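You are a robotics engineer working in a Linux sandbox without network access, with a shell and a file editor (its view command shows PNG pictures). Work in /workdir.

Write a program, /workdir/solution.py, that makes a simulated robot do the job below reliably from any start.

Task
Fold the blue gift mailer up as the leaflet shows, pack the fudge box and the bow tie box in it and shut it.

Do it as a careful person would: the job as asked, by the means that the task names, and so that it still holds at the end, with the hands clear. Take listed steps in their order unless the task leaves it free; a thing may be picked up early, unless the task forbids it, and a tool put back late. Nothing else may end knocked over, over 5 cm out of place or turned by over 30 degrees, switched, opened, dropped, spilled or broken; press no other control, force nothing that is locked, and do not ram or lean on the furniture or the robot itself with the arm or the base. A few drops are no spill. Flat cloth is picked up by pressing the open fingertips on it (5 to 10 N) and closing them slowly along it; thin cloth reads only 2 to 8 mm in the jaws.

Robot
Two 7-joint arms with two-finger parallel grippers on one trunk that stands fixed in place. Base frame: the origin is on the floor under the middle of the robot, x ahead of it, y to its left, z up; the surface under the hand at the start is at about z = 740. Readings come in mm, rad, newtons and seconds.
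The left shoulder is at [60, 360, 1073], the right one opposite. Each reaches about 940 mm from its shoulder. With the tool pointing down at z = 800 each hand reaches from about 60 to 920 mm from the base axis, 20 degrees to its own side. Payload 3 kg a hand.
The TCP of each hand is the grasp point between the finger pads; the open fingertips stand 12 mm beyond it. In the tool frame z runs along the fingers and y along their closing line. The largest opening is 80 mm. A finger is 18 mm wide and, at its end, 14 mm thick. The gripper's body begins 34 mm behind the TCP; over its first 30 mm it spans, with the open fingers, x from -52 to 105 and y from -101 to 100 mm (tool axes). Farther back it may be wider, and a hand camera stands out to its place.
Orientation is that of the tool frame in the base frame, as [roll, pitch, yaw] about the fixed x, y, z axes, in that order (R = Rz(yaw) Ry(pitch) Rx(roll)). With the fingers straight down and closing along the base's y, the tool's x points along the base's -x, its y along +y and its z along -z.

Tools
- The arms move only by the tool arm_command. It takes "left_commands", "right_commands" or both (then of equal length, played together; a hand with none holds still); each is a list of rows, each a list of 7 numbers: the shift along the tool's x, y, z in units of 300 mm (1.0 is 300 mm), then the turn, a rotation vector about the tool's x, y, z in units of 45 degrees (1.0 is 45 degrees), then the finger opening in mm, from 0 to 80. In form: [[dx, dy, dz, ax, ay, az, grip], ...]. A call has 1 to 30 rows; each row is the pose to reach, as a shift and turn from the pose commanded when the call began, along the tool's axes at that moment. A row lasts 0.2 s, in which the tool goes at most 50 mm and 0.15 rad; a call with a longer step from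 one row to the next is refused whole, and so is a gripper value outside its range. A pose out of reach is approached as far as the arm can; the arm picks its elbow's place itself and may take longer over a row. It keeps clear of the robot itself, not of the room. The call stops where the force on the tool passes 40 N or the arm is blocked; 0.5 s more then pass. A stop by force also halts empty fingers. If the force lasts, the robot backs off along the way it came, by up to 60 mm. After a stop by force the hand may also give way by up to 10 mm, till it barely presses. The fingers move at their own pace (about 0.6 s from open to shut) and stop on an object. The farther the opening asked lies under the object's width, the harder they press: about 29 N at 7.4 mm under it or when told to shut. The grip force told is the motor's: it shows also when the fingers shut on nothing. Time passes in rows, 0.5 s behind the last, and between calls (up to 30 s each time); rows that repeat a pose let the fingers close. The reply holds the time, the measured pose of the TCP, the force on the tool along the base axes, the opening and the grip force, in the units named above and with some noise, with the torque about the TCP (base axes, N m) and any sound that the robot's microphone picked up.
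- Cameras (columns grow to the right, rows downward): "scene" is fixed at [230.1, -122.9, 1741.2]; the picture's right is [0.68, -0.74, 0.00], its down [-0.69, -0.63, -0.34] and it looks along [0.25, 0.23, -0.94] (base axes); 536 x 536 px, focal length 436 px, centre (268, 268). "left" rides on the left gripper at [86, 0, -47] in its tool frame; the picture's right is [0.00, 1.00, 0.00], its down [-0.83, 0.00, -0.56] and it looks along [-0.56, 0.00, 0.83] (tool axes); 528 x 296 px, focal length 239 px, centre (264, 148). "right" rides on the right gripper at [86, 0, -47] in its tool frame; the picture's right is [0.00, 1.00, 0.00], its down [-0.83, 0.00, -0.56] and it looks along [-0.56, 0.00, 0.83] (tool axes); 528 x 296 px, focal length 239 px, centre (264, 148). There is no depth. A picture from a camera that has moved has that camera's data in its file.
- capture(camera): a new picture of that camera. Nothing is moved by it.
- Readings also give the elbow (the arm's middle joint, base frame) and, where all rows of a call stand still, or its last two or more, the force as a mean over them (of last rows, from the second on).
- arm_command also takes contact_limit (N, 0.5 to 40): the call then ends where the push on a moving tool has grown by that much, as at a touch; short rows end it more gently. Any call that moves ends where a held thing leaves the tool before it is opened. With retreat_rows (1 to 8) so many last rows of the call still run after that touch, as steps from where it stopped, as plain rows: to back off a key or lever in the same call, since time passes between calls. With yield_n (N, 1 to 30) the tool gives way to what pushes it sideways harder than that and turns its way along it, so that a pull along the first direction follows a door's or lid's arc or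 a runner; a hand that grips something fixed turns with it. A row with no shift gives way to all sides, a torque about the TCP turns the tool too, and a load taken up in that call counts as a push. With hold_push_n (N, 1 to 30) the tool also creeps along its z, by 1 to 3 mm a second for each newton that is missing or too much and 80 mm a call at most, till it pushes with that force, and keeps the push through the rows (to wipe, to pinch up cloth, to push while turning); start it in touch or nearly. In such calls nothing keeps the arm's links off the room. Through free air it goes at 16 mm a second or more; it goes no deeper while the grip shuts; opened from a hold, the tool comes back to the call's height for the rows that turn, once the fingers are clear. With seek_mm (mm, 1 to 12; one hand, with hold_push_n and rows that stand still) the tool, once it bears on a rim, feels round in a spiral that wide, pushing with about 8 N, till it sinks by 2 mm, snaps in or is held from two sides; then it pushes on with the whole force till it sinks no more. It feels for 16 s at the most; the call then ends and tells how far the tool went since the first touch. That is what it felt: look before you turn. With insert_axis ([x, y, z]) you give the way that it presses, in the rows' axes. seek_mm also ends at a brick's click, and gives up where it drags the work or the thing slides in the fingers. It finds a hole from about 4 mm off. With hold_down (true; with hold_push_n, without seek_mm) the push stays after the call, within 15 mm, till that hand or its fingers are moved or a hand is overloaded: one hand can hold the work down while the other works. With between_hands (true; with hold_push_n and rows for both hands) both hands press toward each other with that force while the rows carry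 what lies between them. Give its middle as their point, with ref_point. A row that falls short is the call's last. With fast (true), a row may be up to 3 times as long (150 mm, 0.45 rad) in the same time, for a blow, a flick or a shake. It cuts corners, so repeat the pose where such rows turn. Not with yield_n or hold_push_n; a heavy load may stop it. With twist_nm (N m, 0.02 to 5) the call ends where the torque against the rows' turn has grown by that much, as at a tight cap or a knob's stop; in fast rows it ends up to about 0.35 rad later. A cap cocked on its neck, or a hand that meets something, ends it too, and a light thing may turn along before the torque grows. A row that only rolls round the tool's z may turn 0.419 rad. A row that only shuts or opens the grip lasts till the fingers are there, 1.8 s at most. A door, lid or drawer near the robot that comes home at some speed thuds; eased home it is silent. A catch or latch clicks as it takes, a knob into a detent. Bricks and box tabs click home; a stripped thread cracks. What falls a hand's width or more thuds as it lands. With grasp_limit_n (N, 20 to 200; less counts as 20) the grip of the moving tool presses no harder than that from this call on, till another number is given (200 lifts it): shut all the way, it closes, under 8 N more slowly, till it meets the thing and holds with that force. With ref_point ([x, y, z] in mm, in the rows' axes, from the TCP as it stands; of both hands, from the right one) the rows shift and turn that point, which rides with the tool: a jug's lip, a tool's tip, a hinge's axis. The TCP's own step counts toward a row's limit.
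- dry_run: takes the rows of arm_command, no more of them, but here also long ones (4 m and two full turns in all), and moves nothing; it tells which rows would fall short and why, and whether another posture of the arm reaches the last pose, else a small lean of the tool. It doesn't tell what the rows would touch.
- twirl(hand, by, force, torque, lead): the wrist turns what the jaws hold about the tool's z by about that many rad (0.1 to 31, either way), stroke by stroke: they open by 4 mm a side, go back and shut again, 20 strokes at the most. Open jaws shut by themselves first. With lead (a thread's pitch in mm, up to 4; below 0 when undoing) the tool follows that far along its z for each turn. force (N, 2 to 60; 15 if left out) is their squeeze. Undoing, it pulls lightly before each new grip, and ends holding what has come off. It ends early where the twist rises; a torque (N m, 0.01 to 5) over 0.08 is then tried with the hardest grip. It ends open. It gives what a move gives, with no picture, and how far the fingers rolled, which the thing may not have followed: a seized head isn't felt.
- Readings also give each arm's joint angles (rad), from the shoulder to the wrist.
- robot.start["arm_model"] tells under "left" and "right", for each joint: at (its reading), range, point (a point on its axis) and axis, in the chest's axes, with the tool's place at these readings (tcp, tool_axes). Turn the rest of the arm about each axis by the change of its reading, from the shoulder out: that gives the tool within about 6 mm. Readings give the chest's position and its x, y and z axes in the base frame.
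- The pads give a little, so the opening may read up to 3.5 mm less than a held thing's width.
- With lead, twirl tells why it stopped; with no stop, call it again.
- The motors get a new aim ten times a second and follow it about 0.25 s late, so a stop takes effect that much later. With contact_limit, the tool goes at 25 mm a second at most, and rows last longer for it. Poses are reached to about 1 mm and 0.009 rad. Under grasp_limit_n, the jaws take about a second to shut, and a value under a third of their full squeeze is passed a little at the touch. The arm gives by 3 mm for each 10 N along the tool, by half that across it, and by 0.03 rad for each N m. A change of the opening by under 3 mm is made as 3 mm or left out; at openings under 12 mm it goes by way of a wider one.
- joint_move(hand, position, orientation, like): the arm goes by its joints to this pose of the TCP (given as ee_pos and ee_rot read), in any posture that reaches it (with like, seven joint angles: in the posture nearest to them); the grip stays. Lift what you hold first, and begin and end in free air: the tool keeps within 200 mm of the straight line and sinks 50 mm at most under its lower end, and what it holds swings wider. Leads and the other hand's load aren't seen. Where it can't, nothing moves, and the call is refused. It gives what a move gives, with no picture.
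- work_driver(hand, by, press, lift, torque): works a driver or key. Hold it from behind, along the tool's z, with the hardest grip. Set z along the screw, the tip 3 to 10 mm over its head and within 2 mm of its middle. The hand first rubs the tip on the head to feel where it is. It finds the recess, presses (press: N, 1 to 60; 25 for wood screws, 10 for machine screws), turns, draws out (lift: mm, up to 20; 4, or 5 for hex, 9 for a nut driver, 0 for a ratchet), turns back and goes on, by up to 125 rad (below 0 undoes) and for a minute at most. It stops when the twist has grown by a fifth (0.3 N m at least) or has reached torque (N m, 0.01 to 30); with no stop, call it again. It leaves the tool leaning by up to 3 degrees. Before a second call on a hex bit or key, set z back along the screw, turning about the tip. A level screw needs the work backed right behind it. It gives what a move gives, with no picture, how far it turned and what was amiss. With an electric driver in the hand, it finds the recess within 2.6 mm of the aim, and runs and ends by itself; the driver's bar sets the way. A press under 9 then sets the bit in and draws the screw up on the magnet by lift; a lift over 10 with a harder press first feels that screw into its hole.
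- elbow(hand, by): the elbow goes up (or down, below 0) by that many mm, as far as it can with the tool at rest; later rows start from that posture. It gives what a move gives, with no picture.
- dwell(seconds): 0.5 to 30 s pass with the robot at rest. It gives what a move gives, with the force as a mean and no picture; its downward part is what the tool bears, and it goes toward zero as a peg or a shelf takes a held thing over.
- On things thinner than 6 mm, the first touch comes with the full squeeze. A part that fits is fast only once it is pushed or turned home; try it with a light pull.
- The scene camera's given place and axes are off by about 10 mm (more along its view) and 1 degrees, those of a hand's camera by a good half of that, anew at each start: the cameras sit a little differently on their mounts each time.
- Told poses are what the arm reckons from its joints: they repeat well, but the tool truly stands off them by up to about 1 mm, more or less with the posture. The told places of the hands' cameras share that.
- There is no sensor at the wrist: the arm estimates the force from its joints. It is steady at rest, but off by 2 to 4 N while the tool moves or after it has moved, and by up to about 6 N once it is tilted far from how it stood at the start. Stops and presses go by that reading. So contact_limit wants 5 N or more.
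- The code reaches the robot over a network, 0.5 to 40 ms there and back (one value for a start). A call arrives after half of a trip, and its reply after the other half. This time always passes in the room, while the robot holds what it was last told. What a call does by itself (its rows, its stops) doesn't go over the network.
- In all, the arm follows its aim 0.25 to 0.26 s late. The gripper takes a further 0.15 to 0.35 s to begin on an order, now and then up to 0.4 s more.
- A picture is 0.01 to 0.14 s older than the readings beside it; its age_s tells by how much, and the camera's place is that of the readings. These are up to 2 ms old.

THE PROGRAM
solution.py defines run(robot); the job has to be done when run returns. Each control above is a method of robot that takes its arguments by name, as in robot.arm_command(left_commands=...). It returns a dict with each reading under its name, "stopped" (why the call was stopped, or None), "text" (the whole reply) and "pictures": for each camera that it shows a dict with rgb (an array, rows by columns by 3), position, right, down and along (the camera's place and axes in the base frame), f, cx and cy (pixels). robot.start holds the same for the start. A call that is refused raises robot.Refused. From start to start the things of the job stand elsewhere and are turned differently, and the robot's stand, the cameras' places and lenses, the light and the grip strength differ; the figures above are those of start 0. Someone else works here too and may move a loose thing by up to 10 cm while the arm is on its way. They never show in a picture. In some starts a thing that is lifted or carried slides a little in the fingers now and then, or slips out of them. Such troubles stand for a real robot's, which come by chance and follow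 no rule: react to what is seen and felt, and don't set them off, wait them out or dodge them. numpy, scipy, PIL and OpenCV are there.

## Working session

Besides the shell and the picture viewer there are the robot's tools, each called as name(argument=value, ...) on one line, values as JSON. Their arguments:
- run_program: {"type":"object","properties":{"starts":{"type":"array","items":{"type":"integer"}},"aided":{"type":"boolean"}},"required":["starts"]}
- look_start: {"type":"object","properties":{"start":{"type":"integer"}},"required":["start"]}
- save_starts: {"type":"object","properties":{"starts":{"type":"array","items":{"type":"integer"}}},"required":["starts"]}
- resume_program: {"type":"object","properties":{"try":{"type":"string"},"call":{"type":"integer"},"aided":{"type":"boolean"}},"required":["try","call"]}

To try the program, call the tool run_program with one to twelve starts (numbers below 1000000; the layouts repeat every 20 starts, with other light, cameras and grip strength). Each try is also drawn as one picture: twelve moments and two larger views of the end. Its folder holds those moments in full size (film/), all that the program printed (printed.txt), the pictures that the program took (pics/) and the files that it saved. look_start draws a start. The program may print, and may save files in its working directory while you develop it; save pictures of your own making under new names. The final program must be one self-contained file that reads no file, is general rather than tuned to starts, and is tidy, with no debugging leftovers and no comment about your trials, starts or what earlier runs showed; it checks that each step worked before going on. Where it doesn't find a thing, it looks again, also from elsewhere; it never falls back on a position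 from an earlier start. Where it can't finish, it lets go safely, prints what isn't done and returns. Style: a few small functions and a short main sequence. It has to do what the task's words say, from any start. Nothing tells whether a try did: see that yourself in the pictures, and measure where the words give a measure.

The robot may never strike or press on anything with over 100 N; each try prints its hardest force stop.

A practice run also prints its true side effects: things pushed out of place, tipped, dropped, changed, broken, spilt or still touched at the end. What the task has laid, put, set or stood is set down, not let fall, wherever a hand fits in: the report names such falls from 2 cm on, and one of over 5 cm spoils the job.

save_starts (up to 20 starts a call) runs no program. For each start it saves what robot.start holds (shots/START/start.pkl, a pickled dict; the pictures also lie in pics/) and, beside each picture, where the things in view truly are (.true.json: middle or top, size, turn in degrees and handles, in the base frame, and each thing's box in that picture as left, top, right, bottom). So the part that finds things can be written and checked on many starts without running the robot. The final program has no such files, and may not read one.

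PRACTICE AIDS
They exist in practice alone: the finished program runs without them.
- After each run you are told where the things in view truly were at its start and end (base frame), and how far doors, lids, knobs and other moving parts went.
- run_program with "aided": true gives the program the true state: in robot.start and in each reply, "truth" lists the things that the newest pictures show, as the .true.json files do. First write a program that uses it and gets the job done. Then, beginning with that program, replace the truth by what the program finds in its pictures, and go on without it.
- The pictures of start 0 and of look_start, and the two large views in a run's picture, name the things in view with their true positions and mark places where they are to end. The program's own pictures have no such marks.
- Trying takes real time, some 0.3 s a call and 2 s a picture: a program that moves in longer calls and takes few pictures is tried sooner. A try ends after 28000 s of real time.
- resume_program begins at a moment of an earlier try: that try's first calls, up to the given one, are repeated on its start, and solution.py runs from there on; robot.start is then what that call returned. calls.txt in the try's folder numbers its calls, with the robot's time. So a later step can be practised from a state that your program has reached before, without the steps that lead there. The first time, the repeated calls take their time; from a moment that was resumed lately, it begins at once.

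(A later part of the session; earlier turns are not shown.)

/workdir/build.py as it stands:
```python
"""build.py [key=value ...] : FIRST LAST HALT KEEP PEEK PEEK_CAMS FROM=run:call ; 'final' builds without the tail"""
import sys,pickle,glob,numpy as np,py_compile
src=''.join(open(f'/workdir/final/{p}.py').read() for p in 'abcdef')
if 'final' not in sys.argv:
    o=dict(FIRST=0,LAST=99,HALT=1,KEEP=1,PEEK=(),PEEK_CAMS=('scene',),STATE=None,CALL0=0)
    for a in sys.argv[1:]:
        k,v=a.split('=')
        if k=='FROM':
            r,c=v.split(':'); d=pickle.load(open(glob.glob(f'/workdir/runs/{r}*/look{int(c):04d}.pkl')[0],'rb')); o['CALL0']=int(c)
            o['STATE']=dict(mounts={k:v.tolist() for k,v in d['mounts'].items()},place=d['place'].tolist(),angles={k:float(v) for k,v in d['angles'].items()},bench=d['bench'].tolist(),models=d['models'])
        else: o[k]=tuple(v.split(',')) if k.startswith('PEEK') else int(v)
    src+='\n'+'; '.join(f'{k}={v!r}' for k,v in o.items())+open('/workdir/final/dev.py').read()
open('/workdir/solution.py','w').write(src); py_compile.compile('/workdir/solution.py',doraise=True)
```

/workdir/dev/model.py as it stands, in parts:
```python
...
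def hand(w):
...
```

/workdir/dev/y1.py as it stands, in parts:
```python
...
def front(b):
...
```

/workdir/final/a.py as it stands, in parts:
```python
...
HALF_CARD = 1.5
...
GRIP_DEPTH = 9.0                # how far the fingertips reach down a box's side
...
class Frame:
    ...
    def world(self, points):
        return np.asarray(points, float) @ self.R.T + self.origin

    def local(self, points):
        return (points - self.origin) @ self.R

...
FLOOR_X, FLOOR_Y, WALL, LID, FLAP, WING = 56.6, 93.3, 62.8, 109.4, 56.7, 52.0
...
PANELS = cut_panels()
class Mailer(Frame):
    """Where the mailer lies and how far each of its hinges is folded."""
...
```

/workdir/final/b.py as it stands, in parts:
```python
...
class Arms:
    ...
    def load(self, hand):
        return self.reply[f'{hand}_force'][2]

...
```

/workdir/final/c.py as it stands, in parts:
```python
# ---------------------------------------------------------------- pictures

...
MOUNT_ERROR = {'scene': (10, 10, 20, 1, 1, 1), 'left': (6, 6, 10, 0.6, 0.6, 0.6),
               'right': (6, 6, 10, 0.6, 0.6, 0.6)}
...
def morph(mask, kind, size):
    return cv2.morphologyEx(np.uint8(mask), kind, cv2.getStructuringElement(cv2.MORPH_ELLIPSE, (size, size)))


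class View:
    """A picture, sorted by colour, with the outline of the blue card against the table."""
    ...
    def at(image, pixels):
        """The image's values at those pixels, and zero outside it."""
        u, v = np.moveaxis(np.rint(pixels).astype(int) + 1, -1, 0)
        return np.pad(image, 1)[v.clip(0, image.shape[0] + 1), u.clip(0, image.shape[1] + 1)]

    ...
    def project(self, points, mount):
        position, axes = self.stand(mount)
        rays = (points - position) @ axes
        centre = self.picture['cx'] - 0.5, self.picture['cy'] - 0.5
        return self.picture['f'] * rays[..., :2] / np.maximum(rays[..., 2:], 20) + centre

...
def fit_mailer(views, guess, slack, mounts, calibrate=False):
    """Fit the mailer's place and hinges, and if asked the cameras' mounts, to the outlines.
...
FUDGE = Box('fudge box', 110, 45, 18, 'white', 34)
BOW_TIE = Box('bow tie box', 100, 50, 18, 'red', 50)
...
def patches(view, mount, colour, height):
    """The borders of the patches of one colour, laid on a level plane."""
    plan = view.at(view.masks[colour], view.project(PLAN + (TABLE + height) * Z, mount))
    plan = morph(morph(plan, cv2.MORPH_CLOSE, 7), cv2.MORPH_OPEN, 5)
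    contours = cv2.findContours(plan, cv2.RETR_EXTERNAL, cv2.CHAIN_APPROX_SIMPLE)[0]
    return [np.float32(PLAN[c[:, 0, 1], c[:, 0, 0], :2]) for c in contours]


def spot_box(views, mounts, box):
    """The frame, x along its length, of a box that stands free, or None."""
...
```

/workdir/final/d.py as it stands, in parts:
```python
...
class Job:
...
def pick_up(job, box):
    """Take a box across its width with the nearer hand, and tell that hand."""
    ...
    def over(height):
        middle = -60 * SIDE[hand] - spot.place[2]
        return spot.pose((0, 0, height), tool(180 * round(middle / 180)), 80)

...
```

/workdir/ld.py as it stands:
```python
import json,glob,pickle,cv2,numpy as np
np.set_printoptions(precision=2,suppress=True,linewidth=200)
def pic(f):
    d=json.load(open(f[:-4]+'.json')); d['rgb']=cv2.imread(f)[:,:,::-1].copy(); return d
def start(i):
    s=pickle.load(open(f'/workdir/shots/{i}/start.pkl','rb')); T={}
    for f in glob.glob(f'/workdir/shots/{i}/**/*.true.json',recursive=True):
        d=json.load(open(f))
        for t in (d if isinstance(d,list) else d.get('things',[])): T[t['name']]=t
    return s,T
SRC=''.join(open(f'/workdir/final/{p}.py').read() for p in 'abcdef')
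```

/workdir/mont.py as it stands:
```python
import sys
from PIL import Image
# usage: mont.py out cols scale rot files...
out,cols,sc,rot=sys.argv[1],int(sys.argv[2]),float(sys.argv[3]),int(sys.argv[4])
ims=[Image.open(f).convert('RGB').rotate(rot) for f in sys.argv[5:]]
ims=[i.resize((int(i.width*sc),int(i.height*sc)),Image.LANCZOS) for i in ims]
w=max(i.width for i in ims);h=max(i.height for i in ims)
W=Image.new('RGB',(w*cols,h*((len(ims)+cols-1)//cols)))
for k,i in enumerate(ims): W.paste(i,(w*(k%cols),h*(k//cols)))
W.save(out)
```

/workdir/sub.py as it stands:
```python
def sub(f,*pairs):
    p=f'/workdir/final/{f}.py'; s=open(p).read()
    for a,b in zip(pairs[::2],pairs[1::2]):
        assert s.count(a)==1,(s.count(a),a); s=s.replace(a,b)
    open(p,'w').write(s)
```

View /workdir/runs/084_start12/film.png

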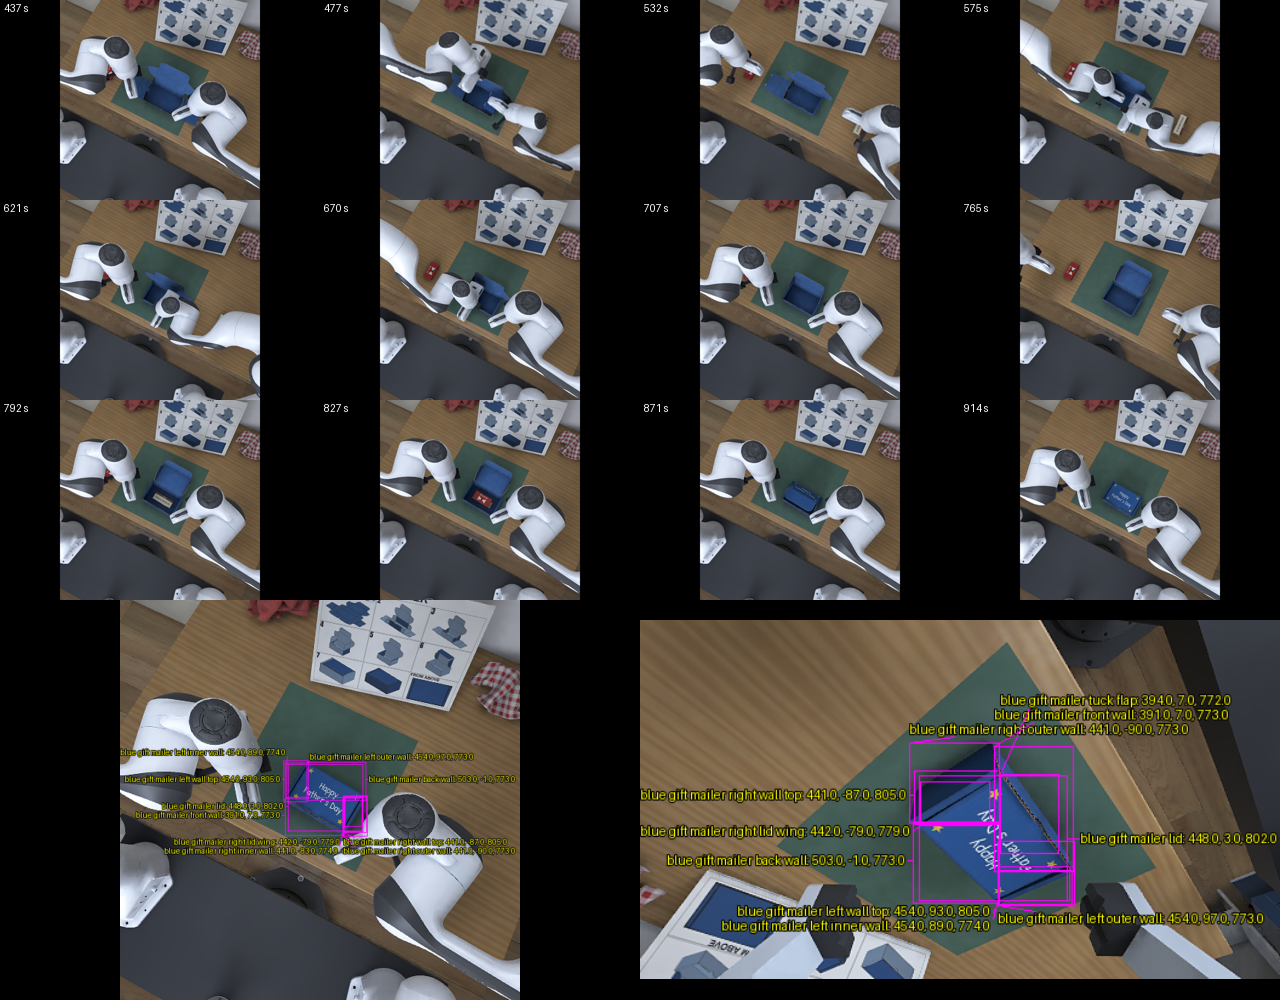

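```bash
cd /workdir && cat > e3.py <<'E'
exec(open('/workdir/ev2.py').read())
for f,fe,o in ((-.8,-.8,3),(-.8,-.8,1.5),(-.8,1.5,3),(-.5,-.5,3)):
    for n,p in PANELS.items(): p.corners[:,2]=f if n=='front' else fe if 'front' in n else o
    E=np.array([fit_mailer(V,Mailer(tr,A),{n:3 if abs(a)>3 else .5 for n,a in A.items()},mo)[0].place-tr for c,tr,A,V,mo in D])
    print(f,fe,o,'x',E[:,0].round(1),'y',np.abs(E[:,1]).max().round(1),'yaw',np.abs(E[:,2]).max().round(1))
E
python3 e3.py
```

```text
-0.8 -0.8 3 x [-0.6 -1.3 -1.3 -0.5 -0.1 -0.2  0.1  0.4  0.1  0.   0.5  0.5] y 1.4 yaw 0.9
-0.8 -0.8 1.5 x [-0.5 -1.2 -1.2 -0.3 -0.2 -0.3  0.   0.3  0.   0.   0.2  0.4] y 1.5 yaw 1.0
-0.8 1.5 3 x [-0.6 -1.3 -1.3 -0.4 -0.1 -0.2  0.1  0.3  0.1  0.   0.5  0.5] y 1.4 yaw 0.9
-0.5 -0.5 3 x [-0.6 -1.3 -1.3 -0.5 -0.5 -0.5 -0.2  0.1 -0.2 -0.3  0.2  0.2] y 1.3 yaw 1.0
```

```bash
cd /workdir && cat > /tmp/ed.py <<'E'
import sys; sys.path.insert(0,'/workdir')
from sub import sub
sub('a','''    """The panels of the flat blank, each after the one it is hinged to.

    Their corners lie in the face that shows: the underside for what stands up at the front.
    """
    def panel(parent, pivot, axis, corners):
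        face = 0.5 if np.mean(corners, 0)[0] < -FLOOR_X else 2 * HALF_CARD
''','''    """The panels of the flat blank, each after the one it is hinged to.

    Corners lie in the middle of the card, but the front wall's in the face that is seen when it is up.
    """
    def panel(parent, pivot, axis, corners, face=HALF_CARD):
''',"(-119.4, 89.8)])),","(-119.4, 89.8)]), face=-0.8),")
E
python3 /tmp/ed.py && python3 build.py
```

```text
(no output)
```

run_program(starts=[0,9,4], aided=true)

```text
start 0: the program ran to its end; ended at 31 s after 29 calls; force stops 0; side effects: none; picture: runs/085_start0/film.png
truly, at the start (base frame, mm): blue gift mailer middle [477.0, -78.0, 741.0], turned -117.0 degrees; fudge box middle [532.0, -311.0, 749.0], turned -83.0 degrees; blue gift mailer inside top [480.0, -80.0, 743.0], turned -117.0 degrees; bow tie box middle [506.0, 366.0, 749.0], turned -104.0 degrees; blue gift mailer left inner wall middle [565.0, 95.0, 741.0], turned to 0.0 degrees (shut 90.0, open 0.0); blue gift mailer right lid wing middle [585.0, -251.0, 741.0], turned to 0.0 degrees (shut 90.0, open 0.0); blue gift mailer left wall top middle [549.0, 65.0, 741.0], turned to 0.0 degrees (shut 90.0, open 0.0); blue gift mailer left outer wall middle [533.0, 34.0, 741.0], turned to -0.0 degrees (shut 90.0, open 0.0); blue gift mailer lid middle [632.0, -157.0, 741.0], turned to -0.0 degrees (shut 90.0, open 0.0); blue gift mailer right back ear middle [502.0, -220.0, 741.0], turned to 0.0 degrees (shut 90.0, open 0.0); blue gift mailer left front ear middle [452.0, 64.0, 741.0], turned to -0.0 degrees (shut 90.0, open 0.0); blue gift mailer tuck flap middle [706.0, -194.0, 741.0], turned to 0.0 degrees (shut 90.0, open 0.0); blue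 gift mailer back wall middle [555.0, -118.0, 741.0], turned to -0.0 degrees (shut 90.0, open 0.0); blue gift mailer left back ear middle [606.0, -15.0, 741.0], turned to 0.0 degrees (shut 90.0, open 0.0); blue gift mailer right outer wall middle [420.0, -189.0, 741.0], turned to -0.0 degrees (shut 90.0, open 0.0); blue gift mailer right wall top middle [404.0, -220.0, 741.0], turned to 0.0 degrees (shut 90.0, open 0.0)
truly, at the end (base frame, mm): blue gift mailer middle [477.0, -78.0, 741.0], turned -117.0 degrees; fudge box middle [532.0, -311.0, 749.0], turned -83.0 degrees; blue gift mailer inside top [480.0, -80.0, 743.0], turned -117.0 degrees; bow tie box middle [506.0, 366.0, 749.0], turned -104.0 degrees; blue gift mailer right outer wall middle [420.0, -189.0, 741.0], turned to -0.0 degrees (shut 90.0, open 0.0); blue gift mailer right wall top middle [404.0, -220.0, 741.0], turned to 0.0 degrees (shut 90.0, open 0.0); blue gift mailer right back ear middle [502.0, -220.0, 741.0], turned to 0.0 degrees (shut 90.0, open 0.0); blue gift mailer right inner wall middle [389.0, -251.0, 741.0], turned to 0.0 degrees (shut 90.0, open 0.0); blue gift mailer right front ear middle [347.0, -141.0, 741.0], turned to -0.0 degrees (shut 90.0, open 0.0); blue gift mailer right lid wing middle [585.0, -251.0, 741.0], turned to 0.0 degrees (shut 90.0, open 0.0); blue gift mailer back wall middle [555.0, -118.0, 741.0], turned to -0.0 degrees (shut 90.0, open 0.0); blue gift mailer left front ear middle [452.0, 64.0, 741.0], turned to -0.0 degrees (shut 90.0, open 0.0); blue gift mailer left inner wall middle [565.0, 95.0, 741.0], turned to 0.0 degrees (shut 90.0, open 0.0); blue gift mailer left wall top middle [549.0, 65.0, 741.0], turned to 0.0 degrees (shut 90.0, open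 0.0); blue gift mailer front wall middle [399.0, -38.0, 741.0], turned to 0.0 degrees (shut 90.0, open 0.0); blue gift mailer lid middle [632.0, -157.0, 741.0], turned to -0.0 degrees (shut 90.0, open 0.0)
truly, parts that move: blue gift mailer left inner wall turns from 90 (shut) to 0 (open) degrees: 0 at the start, 0 to 0 on the way, 0 at the end; blue gift mailer right lid wing turns from 90 (shut) to 0 (open) degrees: 0 at the start, 0 to 0 on the way, 0 at the end; blue gift mailer left wall top turns from 90 (shut) to 0 (open) degrees: 0 at the start, 0 to 0 on the way, 0 at the end; blue gift mailer left outer wall turns from 90 (shut) to 0 (open) degrees: -0 at the start, -0 to -0 on the way, -0 at the end; blue gift mailer lid turns from 90 (shut) to 0 (open) degrees: -0 at the start, -0 to -0 on the way, -0 at the end; blue gift mailer right back ear turns from 90 (shut) to 0 (open) degrees: 0 at the start, 0 to 0 on the way, 0 at the end; blue gift mailer left front ear turns from 90 (shut) to 0 (open) degrees: -0 at the start, -0 to -0 on the way, -0 at the end; blue gift mailer tuck flap turns from 90 (shut) to 0 (open) degrees: 0 at the start, 0 to 0 on the way, 0 at the end
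Trouble while trying to lay the blank straight: the fudge box is not to be seen

start 9: the program ran to its end; ended at 940 s after 548 calls; force stops 0; side effects: none; picture: runs/085_start9/film.png
truly, at the start (base frame, mm): blue gift mailer middle [628.0, -5.0, 741.0], turned -156.0 degrees; fudge box middle [601.0, -362.0, 749.0], turned -154.0 degrees; blue gift mailer inside top [629.0, -9.0, 743.0], turned -156.0 degrees; bow tie box middle [634.0, 264.0, 749.0], turned 26.0 degrees; blue gift mailer right lid wing middle [603.0, -208.0, 741.0], turned to 0.0 degrees (shut 90.0, open 0.0); blue gift mailer right back ear middle [558.0, -131.0, 741.0], turned to 0.0 degrees (shut 90.0, open 0.0); blue gift mailer front wall middle [592.0, 75.0, 741.0], turned to 0.0 degrees (shut 90.0, open 0.0); blue gift mailer right inner wall middle [451.0, -84.0, 741.0], turned to 0.0 degrees (shut 90.0, open 0.0); blue gift mailer right front ear middle [488.0, 27.0, 741.0], turned to -0.0 degrees (shut 90.0, open 0.0); blue gift mailer right wall top middle [482.0, -70.0, 741.0], turned to 0.0 degrees (shut 90.0, open 0.0); blue gift mailer right outer wall middle [514.0, -56.0, 741.0], turned to -0.0 degrees (shut 90.0, open 0.0); blue gift mailer lid middle [699.0, -164.0, 741.0], turned to -0.0 degrees (shut 90.0, open 0.0); blue gift mailer tuck flap middle [733.0, -240.0, 741.0], turned to 0.0 degrees (shut 90.0, open 0.0); blue gift mailer back wall middle [664.0, -85.0, 741.0], turned to -0.0 degrees (shut 90.0, open 0.0); blue gift mailer left front ear middle [697.0, 121.0, 741.0], turned to -0.0 degrees (shut 90.0, open 0.0); blue gift mailer left lid wing middle [795.0, -122.0, 741.0], turned to 0.0 degrees (shut 90.0, open 0.0)
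truly, at the end (base frame, mm): blue gift mailer right wall top middle [497.0, -150.0, 805.0], turned to 88.0 degrees (shut 90.0, open 0.0); blue gift mailer left wall top middle [552.0, 22.0, 804.0], turned to 94.3 degrees (shut 90.0, open 0.0); blue gift mailer right lid wing middle [501.0, -143.0, 779.0], turned to 89.1 degrees (shut 90.0, open 0.0); blue gift mailer right outer wall middle [496.0, -153.0, 773.0], turned to 89.6 degrees (shut 90.0, open 0.0); blue gift mailer right inner wall middle [499.0, -146.0, 774.0], turned to 91.4 degrees (shut 90.0, open 0.0); blue gift mailer left lid wing middle [551.0, 14.0, 779.0], turned to 89.0 degrees (shut 90.0, open 0.0); blue gift mailer left outer wall middle [553.0, 25.0, 773.0], turned to 89.6 degrees (shut 90.0, open 0.0); blue gift mailer left inner wall middle [551.0, 19.0, 773.0], turned to 85.0 degrees (shut 90.0, open 0.0); blue gift mailer lid middle [525.0, -64.0, 802.0], turned to 91.2 degrees (shut 90.0, open 0.0); blue gift mailer front wall middle [470.0, -47.0, 773.0], turned to 89.2 degrees (shut 90.0, open 0.0); blue gift mailer tuck flap middle [473.0, -48.0, 772.0], turned to 88.4 degrees (shut 90.0, open 0.0); blue gift mailer back wall middle [578.0, -81.0, 773.0], turned to 91.2 degrees (shut 90.0, open 0.0)
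truly, parts that move: blue gift mailer right lid wing turns from 90 (shut) to 0 (open) degrees: 0 at the start, -3.4 to 148.1 on the way, 89.1 at the end; blue gift mailer right back ear turns from 90 (shut) to 0 (open) degrees: 0 at the start, -1.1 to 130.4 on the way, 89.5 at the end; blue gift mailer front wall turns from 90 (shut) to 0 (open) degrees: 0 at the start, 0 to 139 on the way, 89.2 at the end; blue gift mailer right inner wall turns from 90 (shut) to 0 (open) degrees: 0 at the start, 0 to 123.2 on the way, 91.4 at the end; blue gift mailer right front ear turns from 90 (shut) to 0 (open) degrees: -0 at the start, -6 to 138.3 on the way, 89.5 at the end; blue gift mailer right wall top turns from 90 (shut) to 0 (open) degrees: 0 at the start, -0.4 to 89.3 on the way, 88 at the end; blue gift mailer right outer wall turns from 90 (shut) to 0 (open) degrees: -0 at the start, -0 to 93.9 on the way, 89.6 at the end; blue gift mailer lid turns from 90 (shut) to 0 (open) degrees: -0 at the start, -113.1 to 91.2 on the way, 91.2 at the end
done

start 4: the program ran to its end; ended at 60 s after 49 calls; force stops 0; side effects: none; picture: runs/085_start4/film.png
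truly, at the start (base frame, mm): blue gift mailer middle [419.0, -171.0, 741.0], turned -58.0 degrees; fudge box middle [389.0, -419.0, 749.0], turned 160.0 degrees; blue gift mailer inside top [422.0, -169.0, 743.0], turned -58.0 degrees; bow tie box middle [418.0, 235.0, 749.0], turned 73.0 degrees; blue gift mailer right front ear middle [405.0, -314.0, 741.0], turned to -0.0 degrees (shut 90.0, open 0.0); blue gift mailer right inner wall middle [521.0, -336.0, 741.0], turned to 0.0 degrees (shut 90.0, open 0.0); blue gift mailer right wall top middle [503.0, -307.0, 741.0], turned to 0.0 degrees (shut 90.0, open 0.0); blue gift mailer right outer wall middle [484.0, -277.0, 741.0], turned to -0.0 degrees (shut 90.0, open 0.0); blue gift mailer tuck flap middle [637.0, -36.0, 741.0], turned to 0.0 degrees (shut 90.0, open 0.0); blue gift mailer left lid wing middle [512.0, 10.0, 741.0], turned to 0.0 degrees (shut 90.0, open 0.0); blue gift mailer lid middle [567.0, -79.0, 741.0], turned to -0.0 degrees (shut 90.0, open 0.0); blue gift mailer front wall middle [344.0, -217.0, 741.0], turned to 0.0 degrees (shut 90.0, open 0.0); blue gift mailer right back ear middle [553.0, -223.0, 741.0], turned to 0.0 degrees (shut 90.0, open 0.0); gift mailer leaflet middle [879.0, -55.0, 873.0], turned -94.0 degrees; blue gift mailer right lid wing middle [623.0, -169.0, 741.0], turned to 0.0 degrees (shut 90.0, open 0.0); blue gift mailer left back ear middle [432.0, -28.0, 741.0], turned to 0.0 degrees (shut 90.0, open 0.0)
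truly, at the end (base frame, mm): blue gift mailer middle [419.0, -171.0, 741.0], turned -58.0 degrees; fudge box middle [445.0, -437.0, 749.0], turned 180.0 degrees; blue gift mailer inside top [422.0, -169.0, 743.0], turned -58.0 degrees; bow tie box middle [427.0, 273.0, 749.0], turned 111.0 degrees; blue gift mailer right front ear middle [405.0, -314.0, 741.0], turned to -0.0 degrees (shut 90.0, open 0.0); blue gift mailer right outer wall middle [484.0, -277.0, 741.0], turned to -0.0 degrees (shut 90.0, open 0.0); blue gift mailer front wall middle [344.0, -217.0, 741.0], turned to 0.0 degrees (shut 90.0, open 0.0); blue gift mailer right wall top middle [503.0, -307.0, 741.0], turned to 0.0 degrees (shut 90.0, open 0.0); blue gift mailer right inner wall middle [521.0, -336.0, 741.0], turned to 0.0 degrees (shut 90.0, open 0.0); blue gift mailer left lid wing middle [512.0, 10.0, 741.0], turned to 0.0 degrees (shut 90.0, open 0.0); blue gift mailer right back ear middle [553.0, -223.0, 741.0], turned to 0.0 degrees (shut 90.0, open 0.0); blue gift mailer left back ear middle [432.0, -28.0, 741.0], turned to 0.0 degrees (shut 90.0, open 0.0); blue gift mailer left inner wall middle [317.0, -6.0, 741.0], turned to 0.0 degrees (shut 90.0, open 0.0); blue gift mailer back wall middle [494.0, -125.0, 741.0], turned to -0.0 degrees (shut 90.0, open 0.0); blue gift mailer left front ear middle [284.0, -119.0, 741.0], turned to -0.0 degrees (shut 90.0, open 0.0); blue gift mailer left wall top middle [335.0, -35.0, 741.0], turned to 0.0 degrees (shut 90.0, open 0.0)
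truly, parts that move: blue gift mailer right front ear turns from 90 (shut) to 0 (open) degrees: -0 at the start, -0 to -0 on the way, -0 at the end; blue gift mailer right inner wall turns from 90 (shut) to 0 (open) degrees: 0 at the start, 0 to 0 on the way, 0 at the end; blue gift mailer right wall top turns from 90 (shut) to 0 (open) degrees: 0 at the start, 0 to 0 on the way, 0 at the end; blue gift mailer right outer wall turns from 90 (shut) to 0 (open) degrees: -0 at the start, -0 to -0 on the way, -0 at the end; blue gift mailer tuck flap turns from 90 (shut) to 0 (open) degrees: 0 at the start, 0 to 0 on the way, 0 at the end; blue gift mailer left lid wing turns from 90 (shut) to 0 (open) degrees: 0 at the start, 0 to 0 on the way, 0 at the end; blue gift mailer lid turns from 90 (shut) to 0 (open) degrees: -0 at the start, -0 to -0 on the way, -0 at the end; blue gift mailer front wall turns from 90 (shut) to 0 (open) degrees: 0 at the start, 0 to 0 on the way, 0 at the end
Trouble while trying to lay the blank straight: stopped in row 8 (left hand): the held thing left the tool; the commanded pose is now the measured one
```

```bash
cd /workdir && python3 lg.py 085; python3 lg.py 085_start4 -v 12 49 | cut -c1-130; ls runs/085_start0/pics | grep png | tr '\n' ' '
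```

```text
085_start0 bench [450.  -0.  -0.]  | err [(-0.9, -0.9), (1.0, 1.0), (-0.3, -0.3)] misfit 0.02
    # 24 find:551<set_aside:681<make_room:727 l[-2, 1, 0]w80 r[-1, 0, 3]w80 
    TROUBLE the fudge box is not to be seen 
    [477.0, -78.0] -27 t0
085_start4 bench [425.  -0.  -0.]  | err [(-0.3, -0.3), (-0.9, -0.8), (-0.1, -0.1)] misfit 0.02
    # 46 set_aside:690<make_room:727 l[-2, 0, 1]w44 r[0, 0, -1]w80  stopped in row 8 (left hand): the held thing left the tool; the commanded pose is now  
    TROUBLE stopped in row 8 (left hand): the held thing left the tool; the commanded pose is now the measured one 
    [419.0, -171.0] 32 t0
085_start9 bench [522. -55. -12.] 0:67 1:119 2:142 3:167 4:199 5:231 6:244 7:267 8:325 9:368 10:395 11:423 12:452 13:476 14:500 15:524 16:548 | err [(-0.8, 1.6), (-1.6, 1.3), (-1.0, 0.8)] misfit 0.03
# 12 posture:292<stage:557<make_room:725 l[-1,0,0]w80 r[0,0,-1]w80
# 13 posture:290<stage:557<make_room:725 l[-2,0,1]w80 r[0,0,-1]w80
# 14 posture:292<stage:557<make_room:725 l[-1,-1,0]w80 r[0,-1,-2]w80
# 15 find:551<set_aside:681<make_room:727 l[0,0,0]w80 r[-1,-1,-1]w80
# 18 find:551<set_aside:681<make_room:727 l[0,-1,0]w80 r[0,0,-2]w80
# 21 pick_up:663<set_aside:687<make_room:727 l[0,0,-1]w80 r[0,-1,-1]w80
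# 24 approach:258<pick_up:670<set_aside:687 l[0,1,0]w80 r[0,0,-1]w80
# 25 lower:648<pick_up:671<set_aside:687 l[-1,0,-1]w80 r[1,0,0]w80
# 26 grip:266<pick_up:673<set_aside:687 l[-1,0,0]w80 r[0,0,0]w43
# 27 shift:262<pick_up:675<set_aside:687 l[0,0,0]w80 r[-1,0,-3]w43
# 28 set_aside:690<make_room:727 l[-1,0,-2]w80 r[-1,1,-1]w43
# 29 lower:648<set_aside:691<make_room:727 l[-1,-1,0]w80 r[0,0,-2]w43
# 30 grip:266<set_aside:692<make_room:727 l[-1,-1,0]w80 r[0,0,-1]w80
# 31 shift:262<set_aside:693<make_room:727 l[0,1,-1]w80 r[-1,0,-2]w80
# 32 overlook:499<look:537<set_aside:694 l[-1,0,0]w80 r[0,0,-1]w80
look 35 [0.02] err [-0.3,-0.9,-0.1] [419.0,-171.0] 32 t0  | off:
# 36 find:551<set_aside:681<make_room:727 l[-2,1,0]w80 r[1,1,-1]w80
# 39 pick_up:663<set_aside:687<make_room:727 l[0,0,0]w80 r[0,0,-1]w80
# 42 approach:258<pick_up:670<set_aside:687 l[0,1,-1]w80 r[0,0,-1]w80
# 43 lower:648<pick_up:671<set_aside:687 l[-2,2,0]w80 r[0,0,-1]w80
# 44 grip:266<pick_up:673<set_aside:687 l[-1,2,0]w48 r[0,0,-1]w80
# 45 shift:262<pick_up:675<set_aside:687 l[0,0,0]w48 r[0,0,-1]w80
# 46 set_aside:690<make_room:727 l[-2,0,1]w44 r[0,0,-1]w80  stopped in row 8 (left hand): the held thing left the tool; the comman
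TROUBLE stopped in row 8 (left hand): the held thing left the tool; the commanded pose is now the measured one
[419.0,-171.0] 32 t0
000_left.png 000_right.png 000_scene.png 002_left.png 003_right.png 006_left.png 007_right.png 009_left.png 010_right.png 011_scene.png 019_scene.png 020_left.png 022_scene.png 023_right.png 025_scene.png 026_left.png 028_scene.png 029_right.png 030_scene.png 031_left.png 032_right.png 
```

```bash
cd /workdir && python3 mont.py /tmp/m.png 2 1 0 runs/085_start0/pics/{023_right,029_right}.png $(ls runs/085_start4/pics/*left.png | tail -2)
```

```text
(no output)
```

View /tmp/m.png

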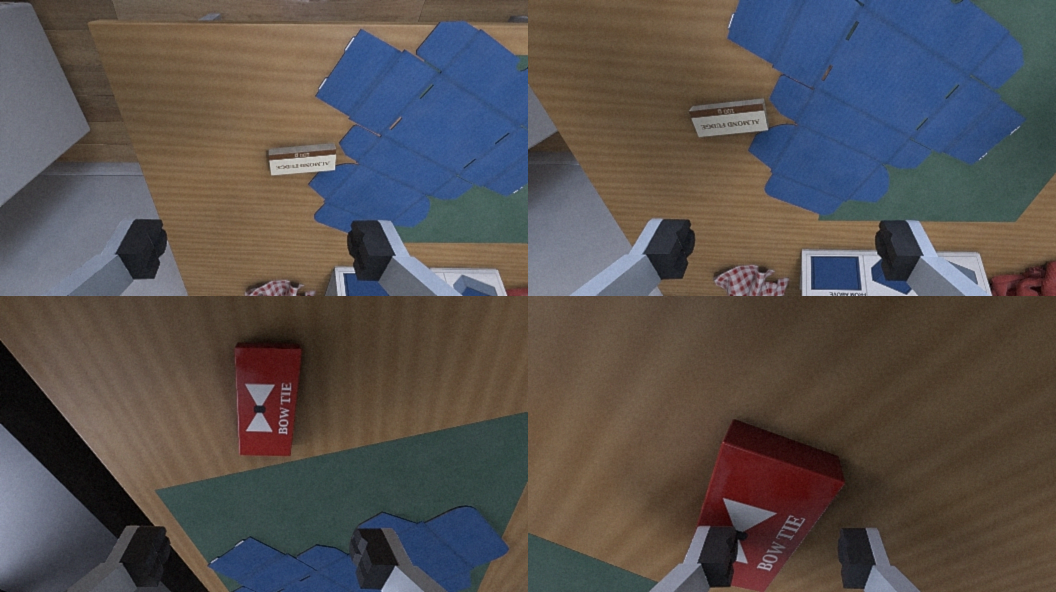

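```bash
cd /workdir && cat > e3.py <<'E'
from ld import *; exec(SRC)
d=pickle.load(open(glob.glob('runs/085_start0/look*.pkl')[0],'rb')); ims=[]
for f in ('023_right','029_right'):
    v=View('right',pic(f'runs/085_start0/pics/{f}.png'))
    print([np.round(np.hstack(cv2.minAreaRect(b))).tolist() for b in patches(v,d['mounts']['right'],'white',13.5) if cv2.contourArea(b)<6000])
    ims.append(sum(v.masks[k][...,None]*np.array(c) for k,c in dict(blue=(255,0,0),mat=(0,150,0),wood=(0,100,150),white=(255,255,255),red=(0,0,255)).items())[80:200,140:360])
    if f[2]=='3':
      for p in ((166,300),(157,280),(147,300),(120,250)): c=v.rgb[p]; print(c,np.log((c[1:]+3)/(c[:2]+3)))
cv2.imwrite('/tmp/m.png',cv2.resize(np.uint8(np.hstack(ims)),None,fx=2,fy=2,interpolation=0))
E
python3 e3.py
```

```text
[[531.0, -228.0, 12.0, 15.0, -0.0]]
[161.47 156.17 147.02] [-0.03 -0.06]
[82.64 56.73 40.99] [-0.36 -0.31]
[119.99 115.25 109.18] [-0.04 -0.05]
[125.71 101.01  75.43] [-0.21 -0.28]
[[788.0, -489.0, 117.0, 60.0, 90.0], [786.0, 24.0, 112.0, 62.0, 90.0], [534.0, -220.0, 12.0, 15.0, -0.0]]
```

View /tmp/m.png

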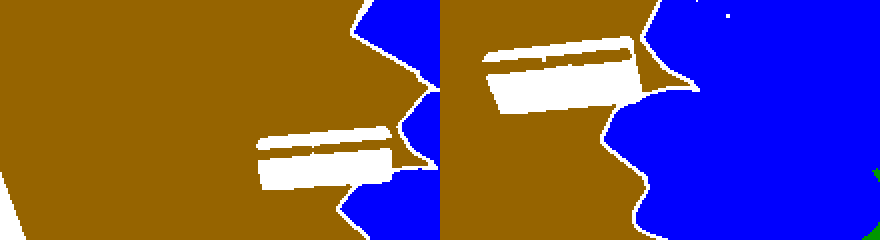

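```bash
cd /workdir && cat > /tmp/ed.py <<'E'
import sys; sys.path.insert(0,'/workdir')
from sub import sub
sub('c',"""        chroma -= np.mean(casts, 0) if casts else 0
""","""        chroma -= np.mean(casts, 0) if casts else 0
    masks['white'] &= morph(masks['blue'], cv2.MORPH_DILATE, 5) == 0        # blue and wood blur to grey
""",
"name length width height colour colour_width","name length width height colour","18, 'white', 34)","18, 'white')","18, 'red', 50)","18, 'red')",
"miss = abs(max(size) - box.length) + abs(min(size) - box.colour_width)","miss = abs(max(size) - box.length) + max(abs(min(size) - box.width) - 10, 0)",
"miss < 28 and","miss < 22 and")
sub('a',"GRIP_DEPTH = 9.0                # how far the fingertips reach down a box's side\n","")
sub('d','''def pick_up(job, box):
    """Take a box across its width with the nearer hand, and tell that hand."""''','''def pick_up(job, box, tips):
    """Take a box across its width, with the fingertips that high, and tell which hand has it."""''',
"over(box.height - GRIP_DEPTH)) > 4","over(tips)) > 4","hand = pick_up(job, box)","hand = pick_up(job, box, 5)",
"(0, 0, box.height - GRIP_DEPTH + 15)","(0, 0, 20)","(0, 0, box.height - GRIP_DEPTH)","(0, 0, 5)")
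sub('f',"    hand = pick_up(job, box)\n","    tips = max(12 - level, 5)\n    hand = pick_up(job, box, tips)\n","max(level + box.height - GRIP_DEPTH + 3, 27)","max(level + tips + 2, 27)")
E
python3 /tmp/ed.py; cat > eb.py <<'E'
from ld import *; exec(SRC); import os
M={c:np.zeros(6) for c in MOUNT_ERROR}
for i in sorted(map(int,os.listdir('shots'))):
    s,T=start(i); o=[]
    for c,p in s['pictures'].items():
        v=View(c,p)
        for b in (FUDGE,BOW_TIE):
            f=spot_box([v],M,b); t=T.get(b.name)
            if f: o.append(f"{c[0]}{b.name[0]}"+(str(np.r_[f.local(np.array(t['centre']))[:2],(f.place[2]-t['yaw']+90)%180-90].round().astype(int).tolist()).replace(' ','') if t else f'?{f.place.round()}'))
    print(i,*o,end=' | ')
E
python3 eb.py
```

```text
0 sb[-14,-1,1] | 1 sb[2,3,0] rf[3,-2,-3] | 2 sb[4,-6,1] | 3 sf[6,-25,-1] sb[-11,13,1] | 4 sb[28,1,0] | 5 sb[-16,9,-2] rf[8,1,0] | 6 sb[10,12,0] rf[6,-1,0] lb[-3,-8,-1] | 7 sb[-23,15,0] | 8 sf[2,-7,-2] sb[7,17,-1] | 9 sb[-6,-6,1] rf[1,2,1] lb[3,-5,1] | 10 sf[-13,5,1] sb[-5,4,0] | 11 sf[-4,-16,2] sb[-4,6,-1] rf[92,328,2] | 12 sf[3,4,0] sb[6,6,0] | 13 rf[1,-2,1] lf[-720,277,-23] lb[4,10,0] | 14 sf[-23,-2,1] sb[-20,-15,2] | 15 rf[1,-5,0] | 16 sb[10,10,0] lb[1,-1,1] | 17 rf[-8,1,-1] lb[5,-6,-1] | 18 sf[-20,-10,1] sb[-21,1,-1] | 19 | 
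```

```bash
cd /workdir && cat > e3.py <<'E'
from ld import *; exec(SRC)
M={c:np.zeros(6) for c in MOUNT_ERROR}; ims=[]
for i,c in ((11,'right'),(13,'left')):
    s,T=start(i); v=View(c,s['pictures'][c]); f=spot_box([v],M,FUDGE); print(f.place); im=np.array(s['pictures'][c]['rgb'])[:,:,::-1].copy()
    cv2.circle(im,tuple(v.project(f.origin+13*Z,M[c]).astype(int)),25,(0,255,255),1); ims.append(im)
cv2.imwrite('/tmp/m.png',np.hstack(ims))
for b in (FUDGE,BOW_TIE): print([(i,*[int(x) for x in start(i)[1][b.name]['centre'][:2]]) for i in range(20) if b.name in start(i)[1]])
E
python3 e3.py
```

```text
[ 782.5  -501.25   90.  ]
[790.  392.5  90. ]
[(0, 532, -311), (1, 547, -395), (2, 451, -329), (3, 415, -450), (4, 389, -419), (5, 471, -379), (6, 493, -289), (7, 550, -272), (8, 421, -389), (9, 601, -362), (10, 472, -365), (11, 455, -409), (12, 481, -343), (13, 513, -327), (14, 396, -361), (15, 507, -274), (16, 486, -300), (17, 664, -316), (18, 455, -371), (19, 448, -346)]
[(0, 506, 366), (1, 548, 296), (2, 455, 265), (3, 388, 256), (4, 418, 235), (5, 454, 330), (6, 500, 455), (7, 505, 345), (8, 427, 271), (9, 634, 264), (10, 503, 340), (11, 430, 345), (12, 493, 328), (13, 484, 348), (14, 388, 252), (15, 479, 362), (16, 541, 413), (17, 611, 401), (18, 396, 322), (19, 407, 399)]
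```

View /tmp/m.png

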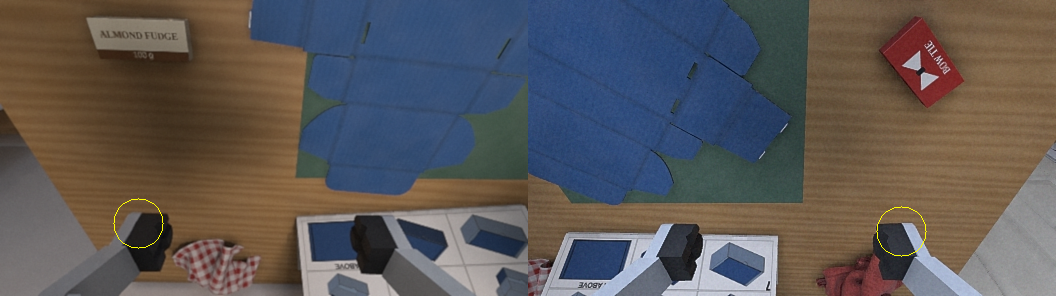

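```bash
cd /workdir && cat > /tmp/ed.py <<'E'
import sys; sys.path.insert(0,'/workdir')
from sub import sub
sub('c',"""            around = view.at(view.table | view.masks['blue'], view.project(spot.world(ring), mounts[view.camera]))
            if miss < 22 and around.mean() > 0.8:
""","""            around = view.project(spot.world(ring), mounts[view.camera])
            free, same = (view.at(mask, around).mean()
                          for mask in (view.table | view.masks['blue'], view.masks[box.colour]))
            if miss < 22 and free > 0.8 and same < 0.1:
""")
sub('f','up to three times."""\n    for _ in range(3):','up to four times."""\n    for _ in range(4):')
E
python3 /tmp/ed.py; python3 eb.py | tr '|' '\n' | grep -E '^ (11|13) '; python3 build.py HALT=0
```

```text
 11 sf[-4,-16,2] sb[-4,6,-1] 
 13 rf[1,-2,1] lb[4,10,0] 
```

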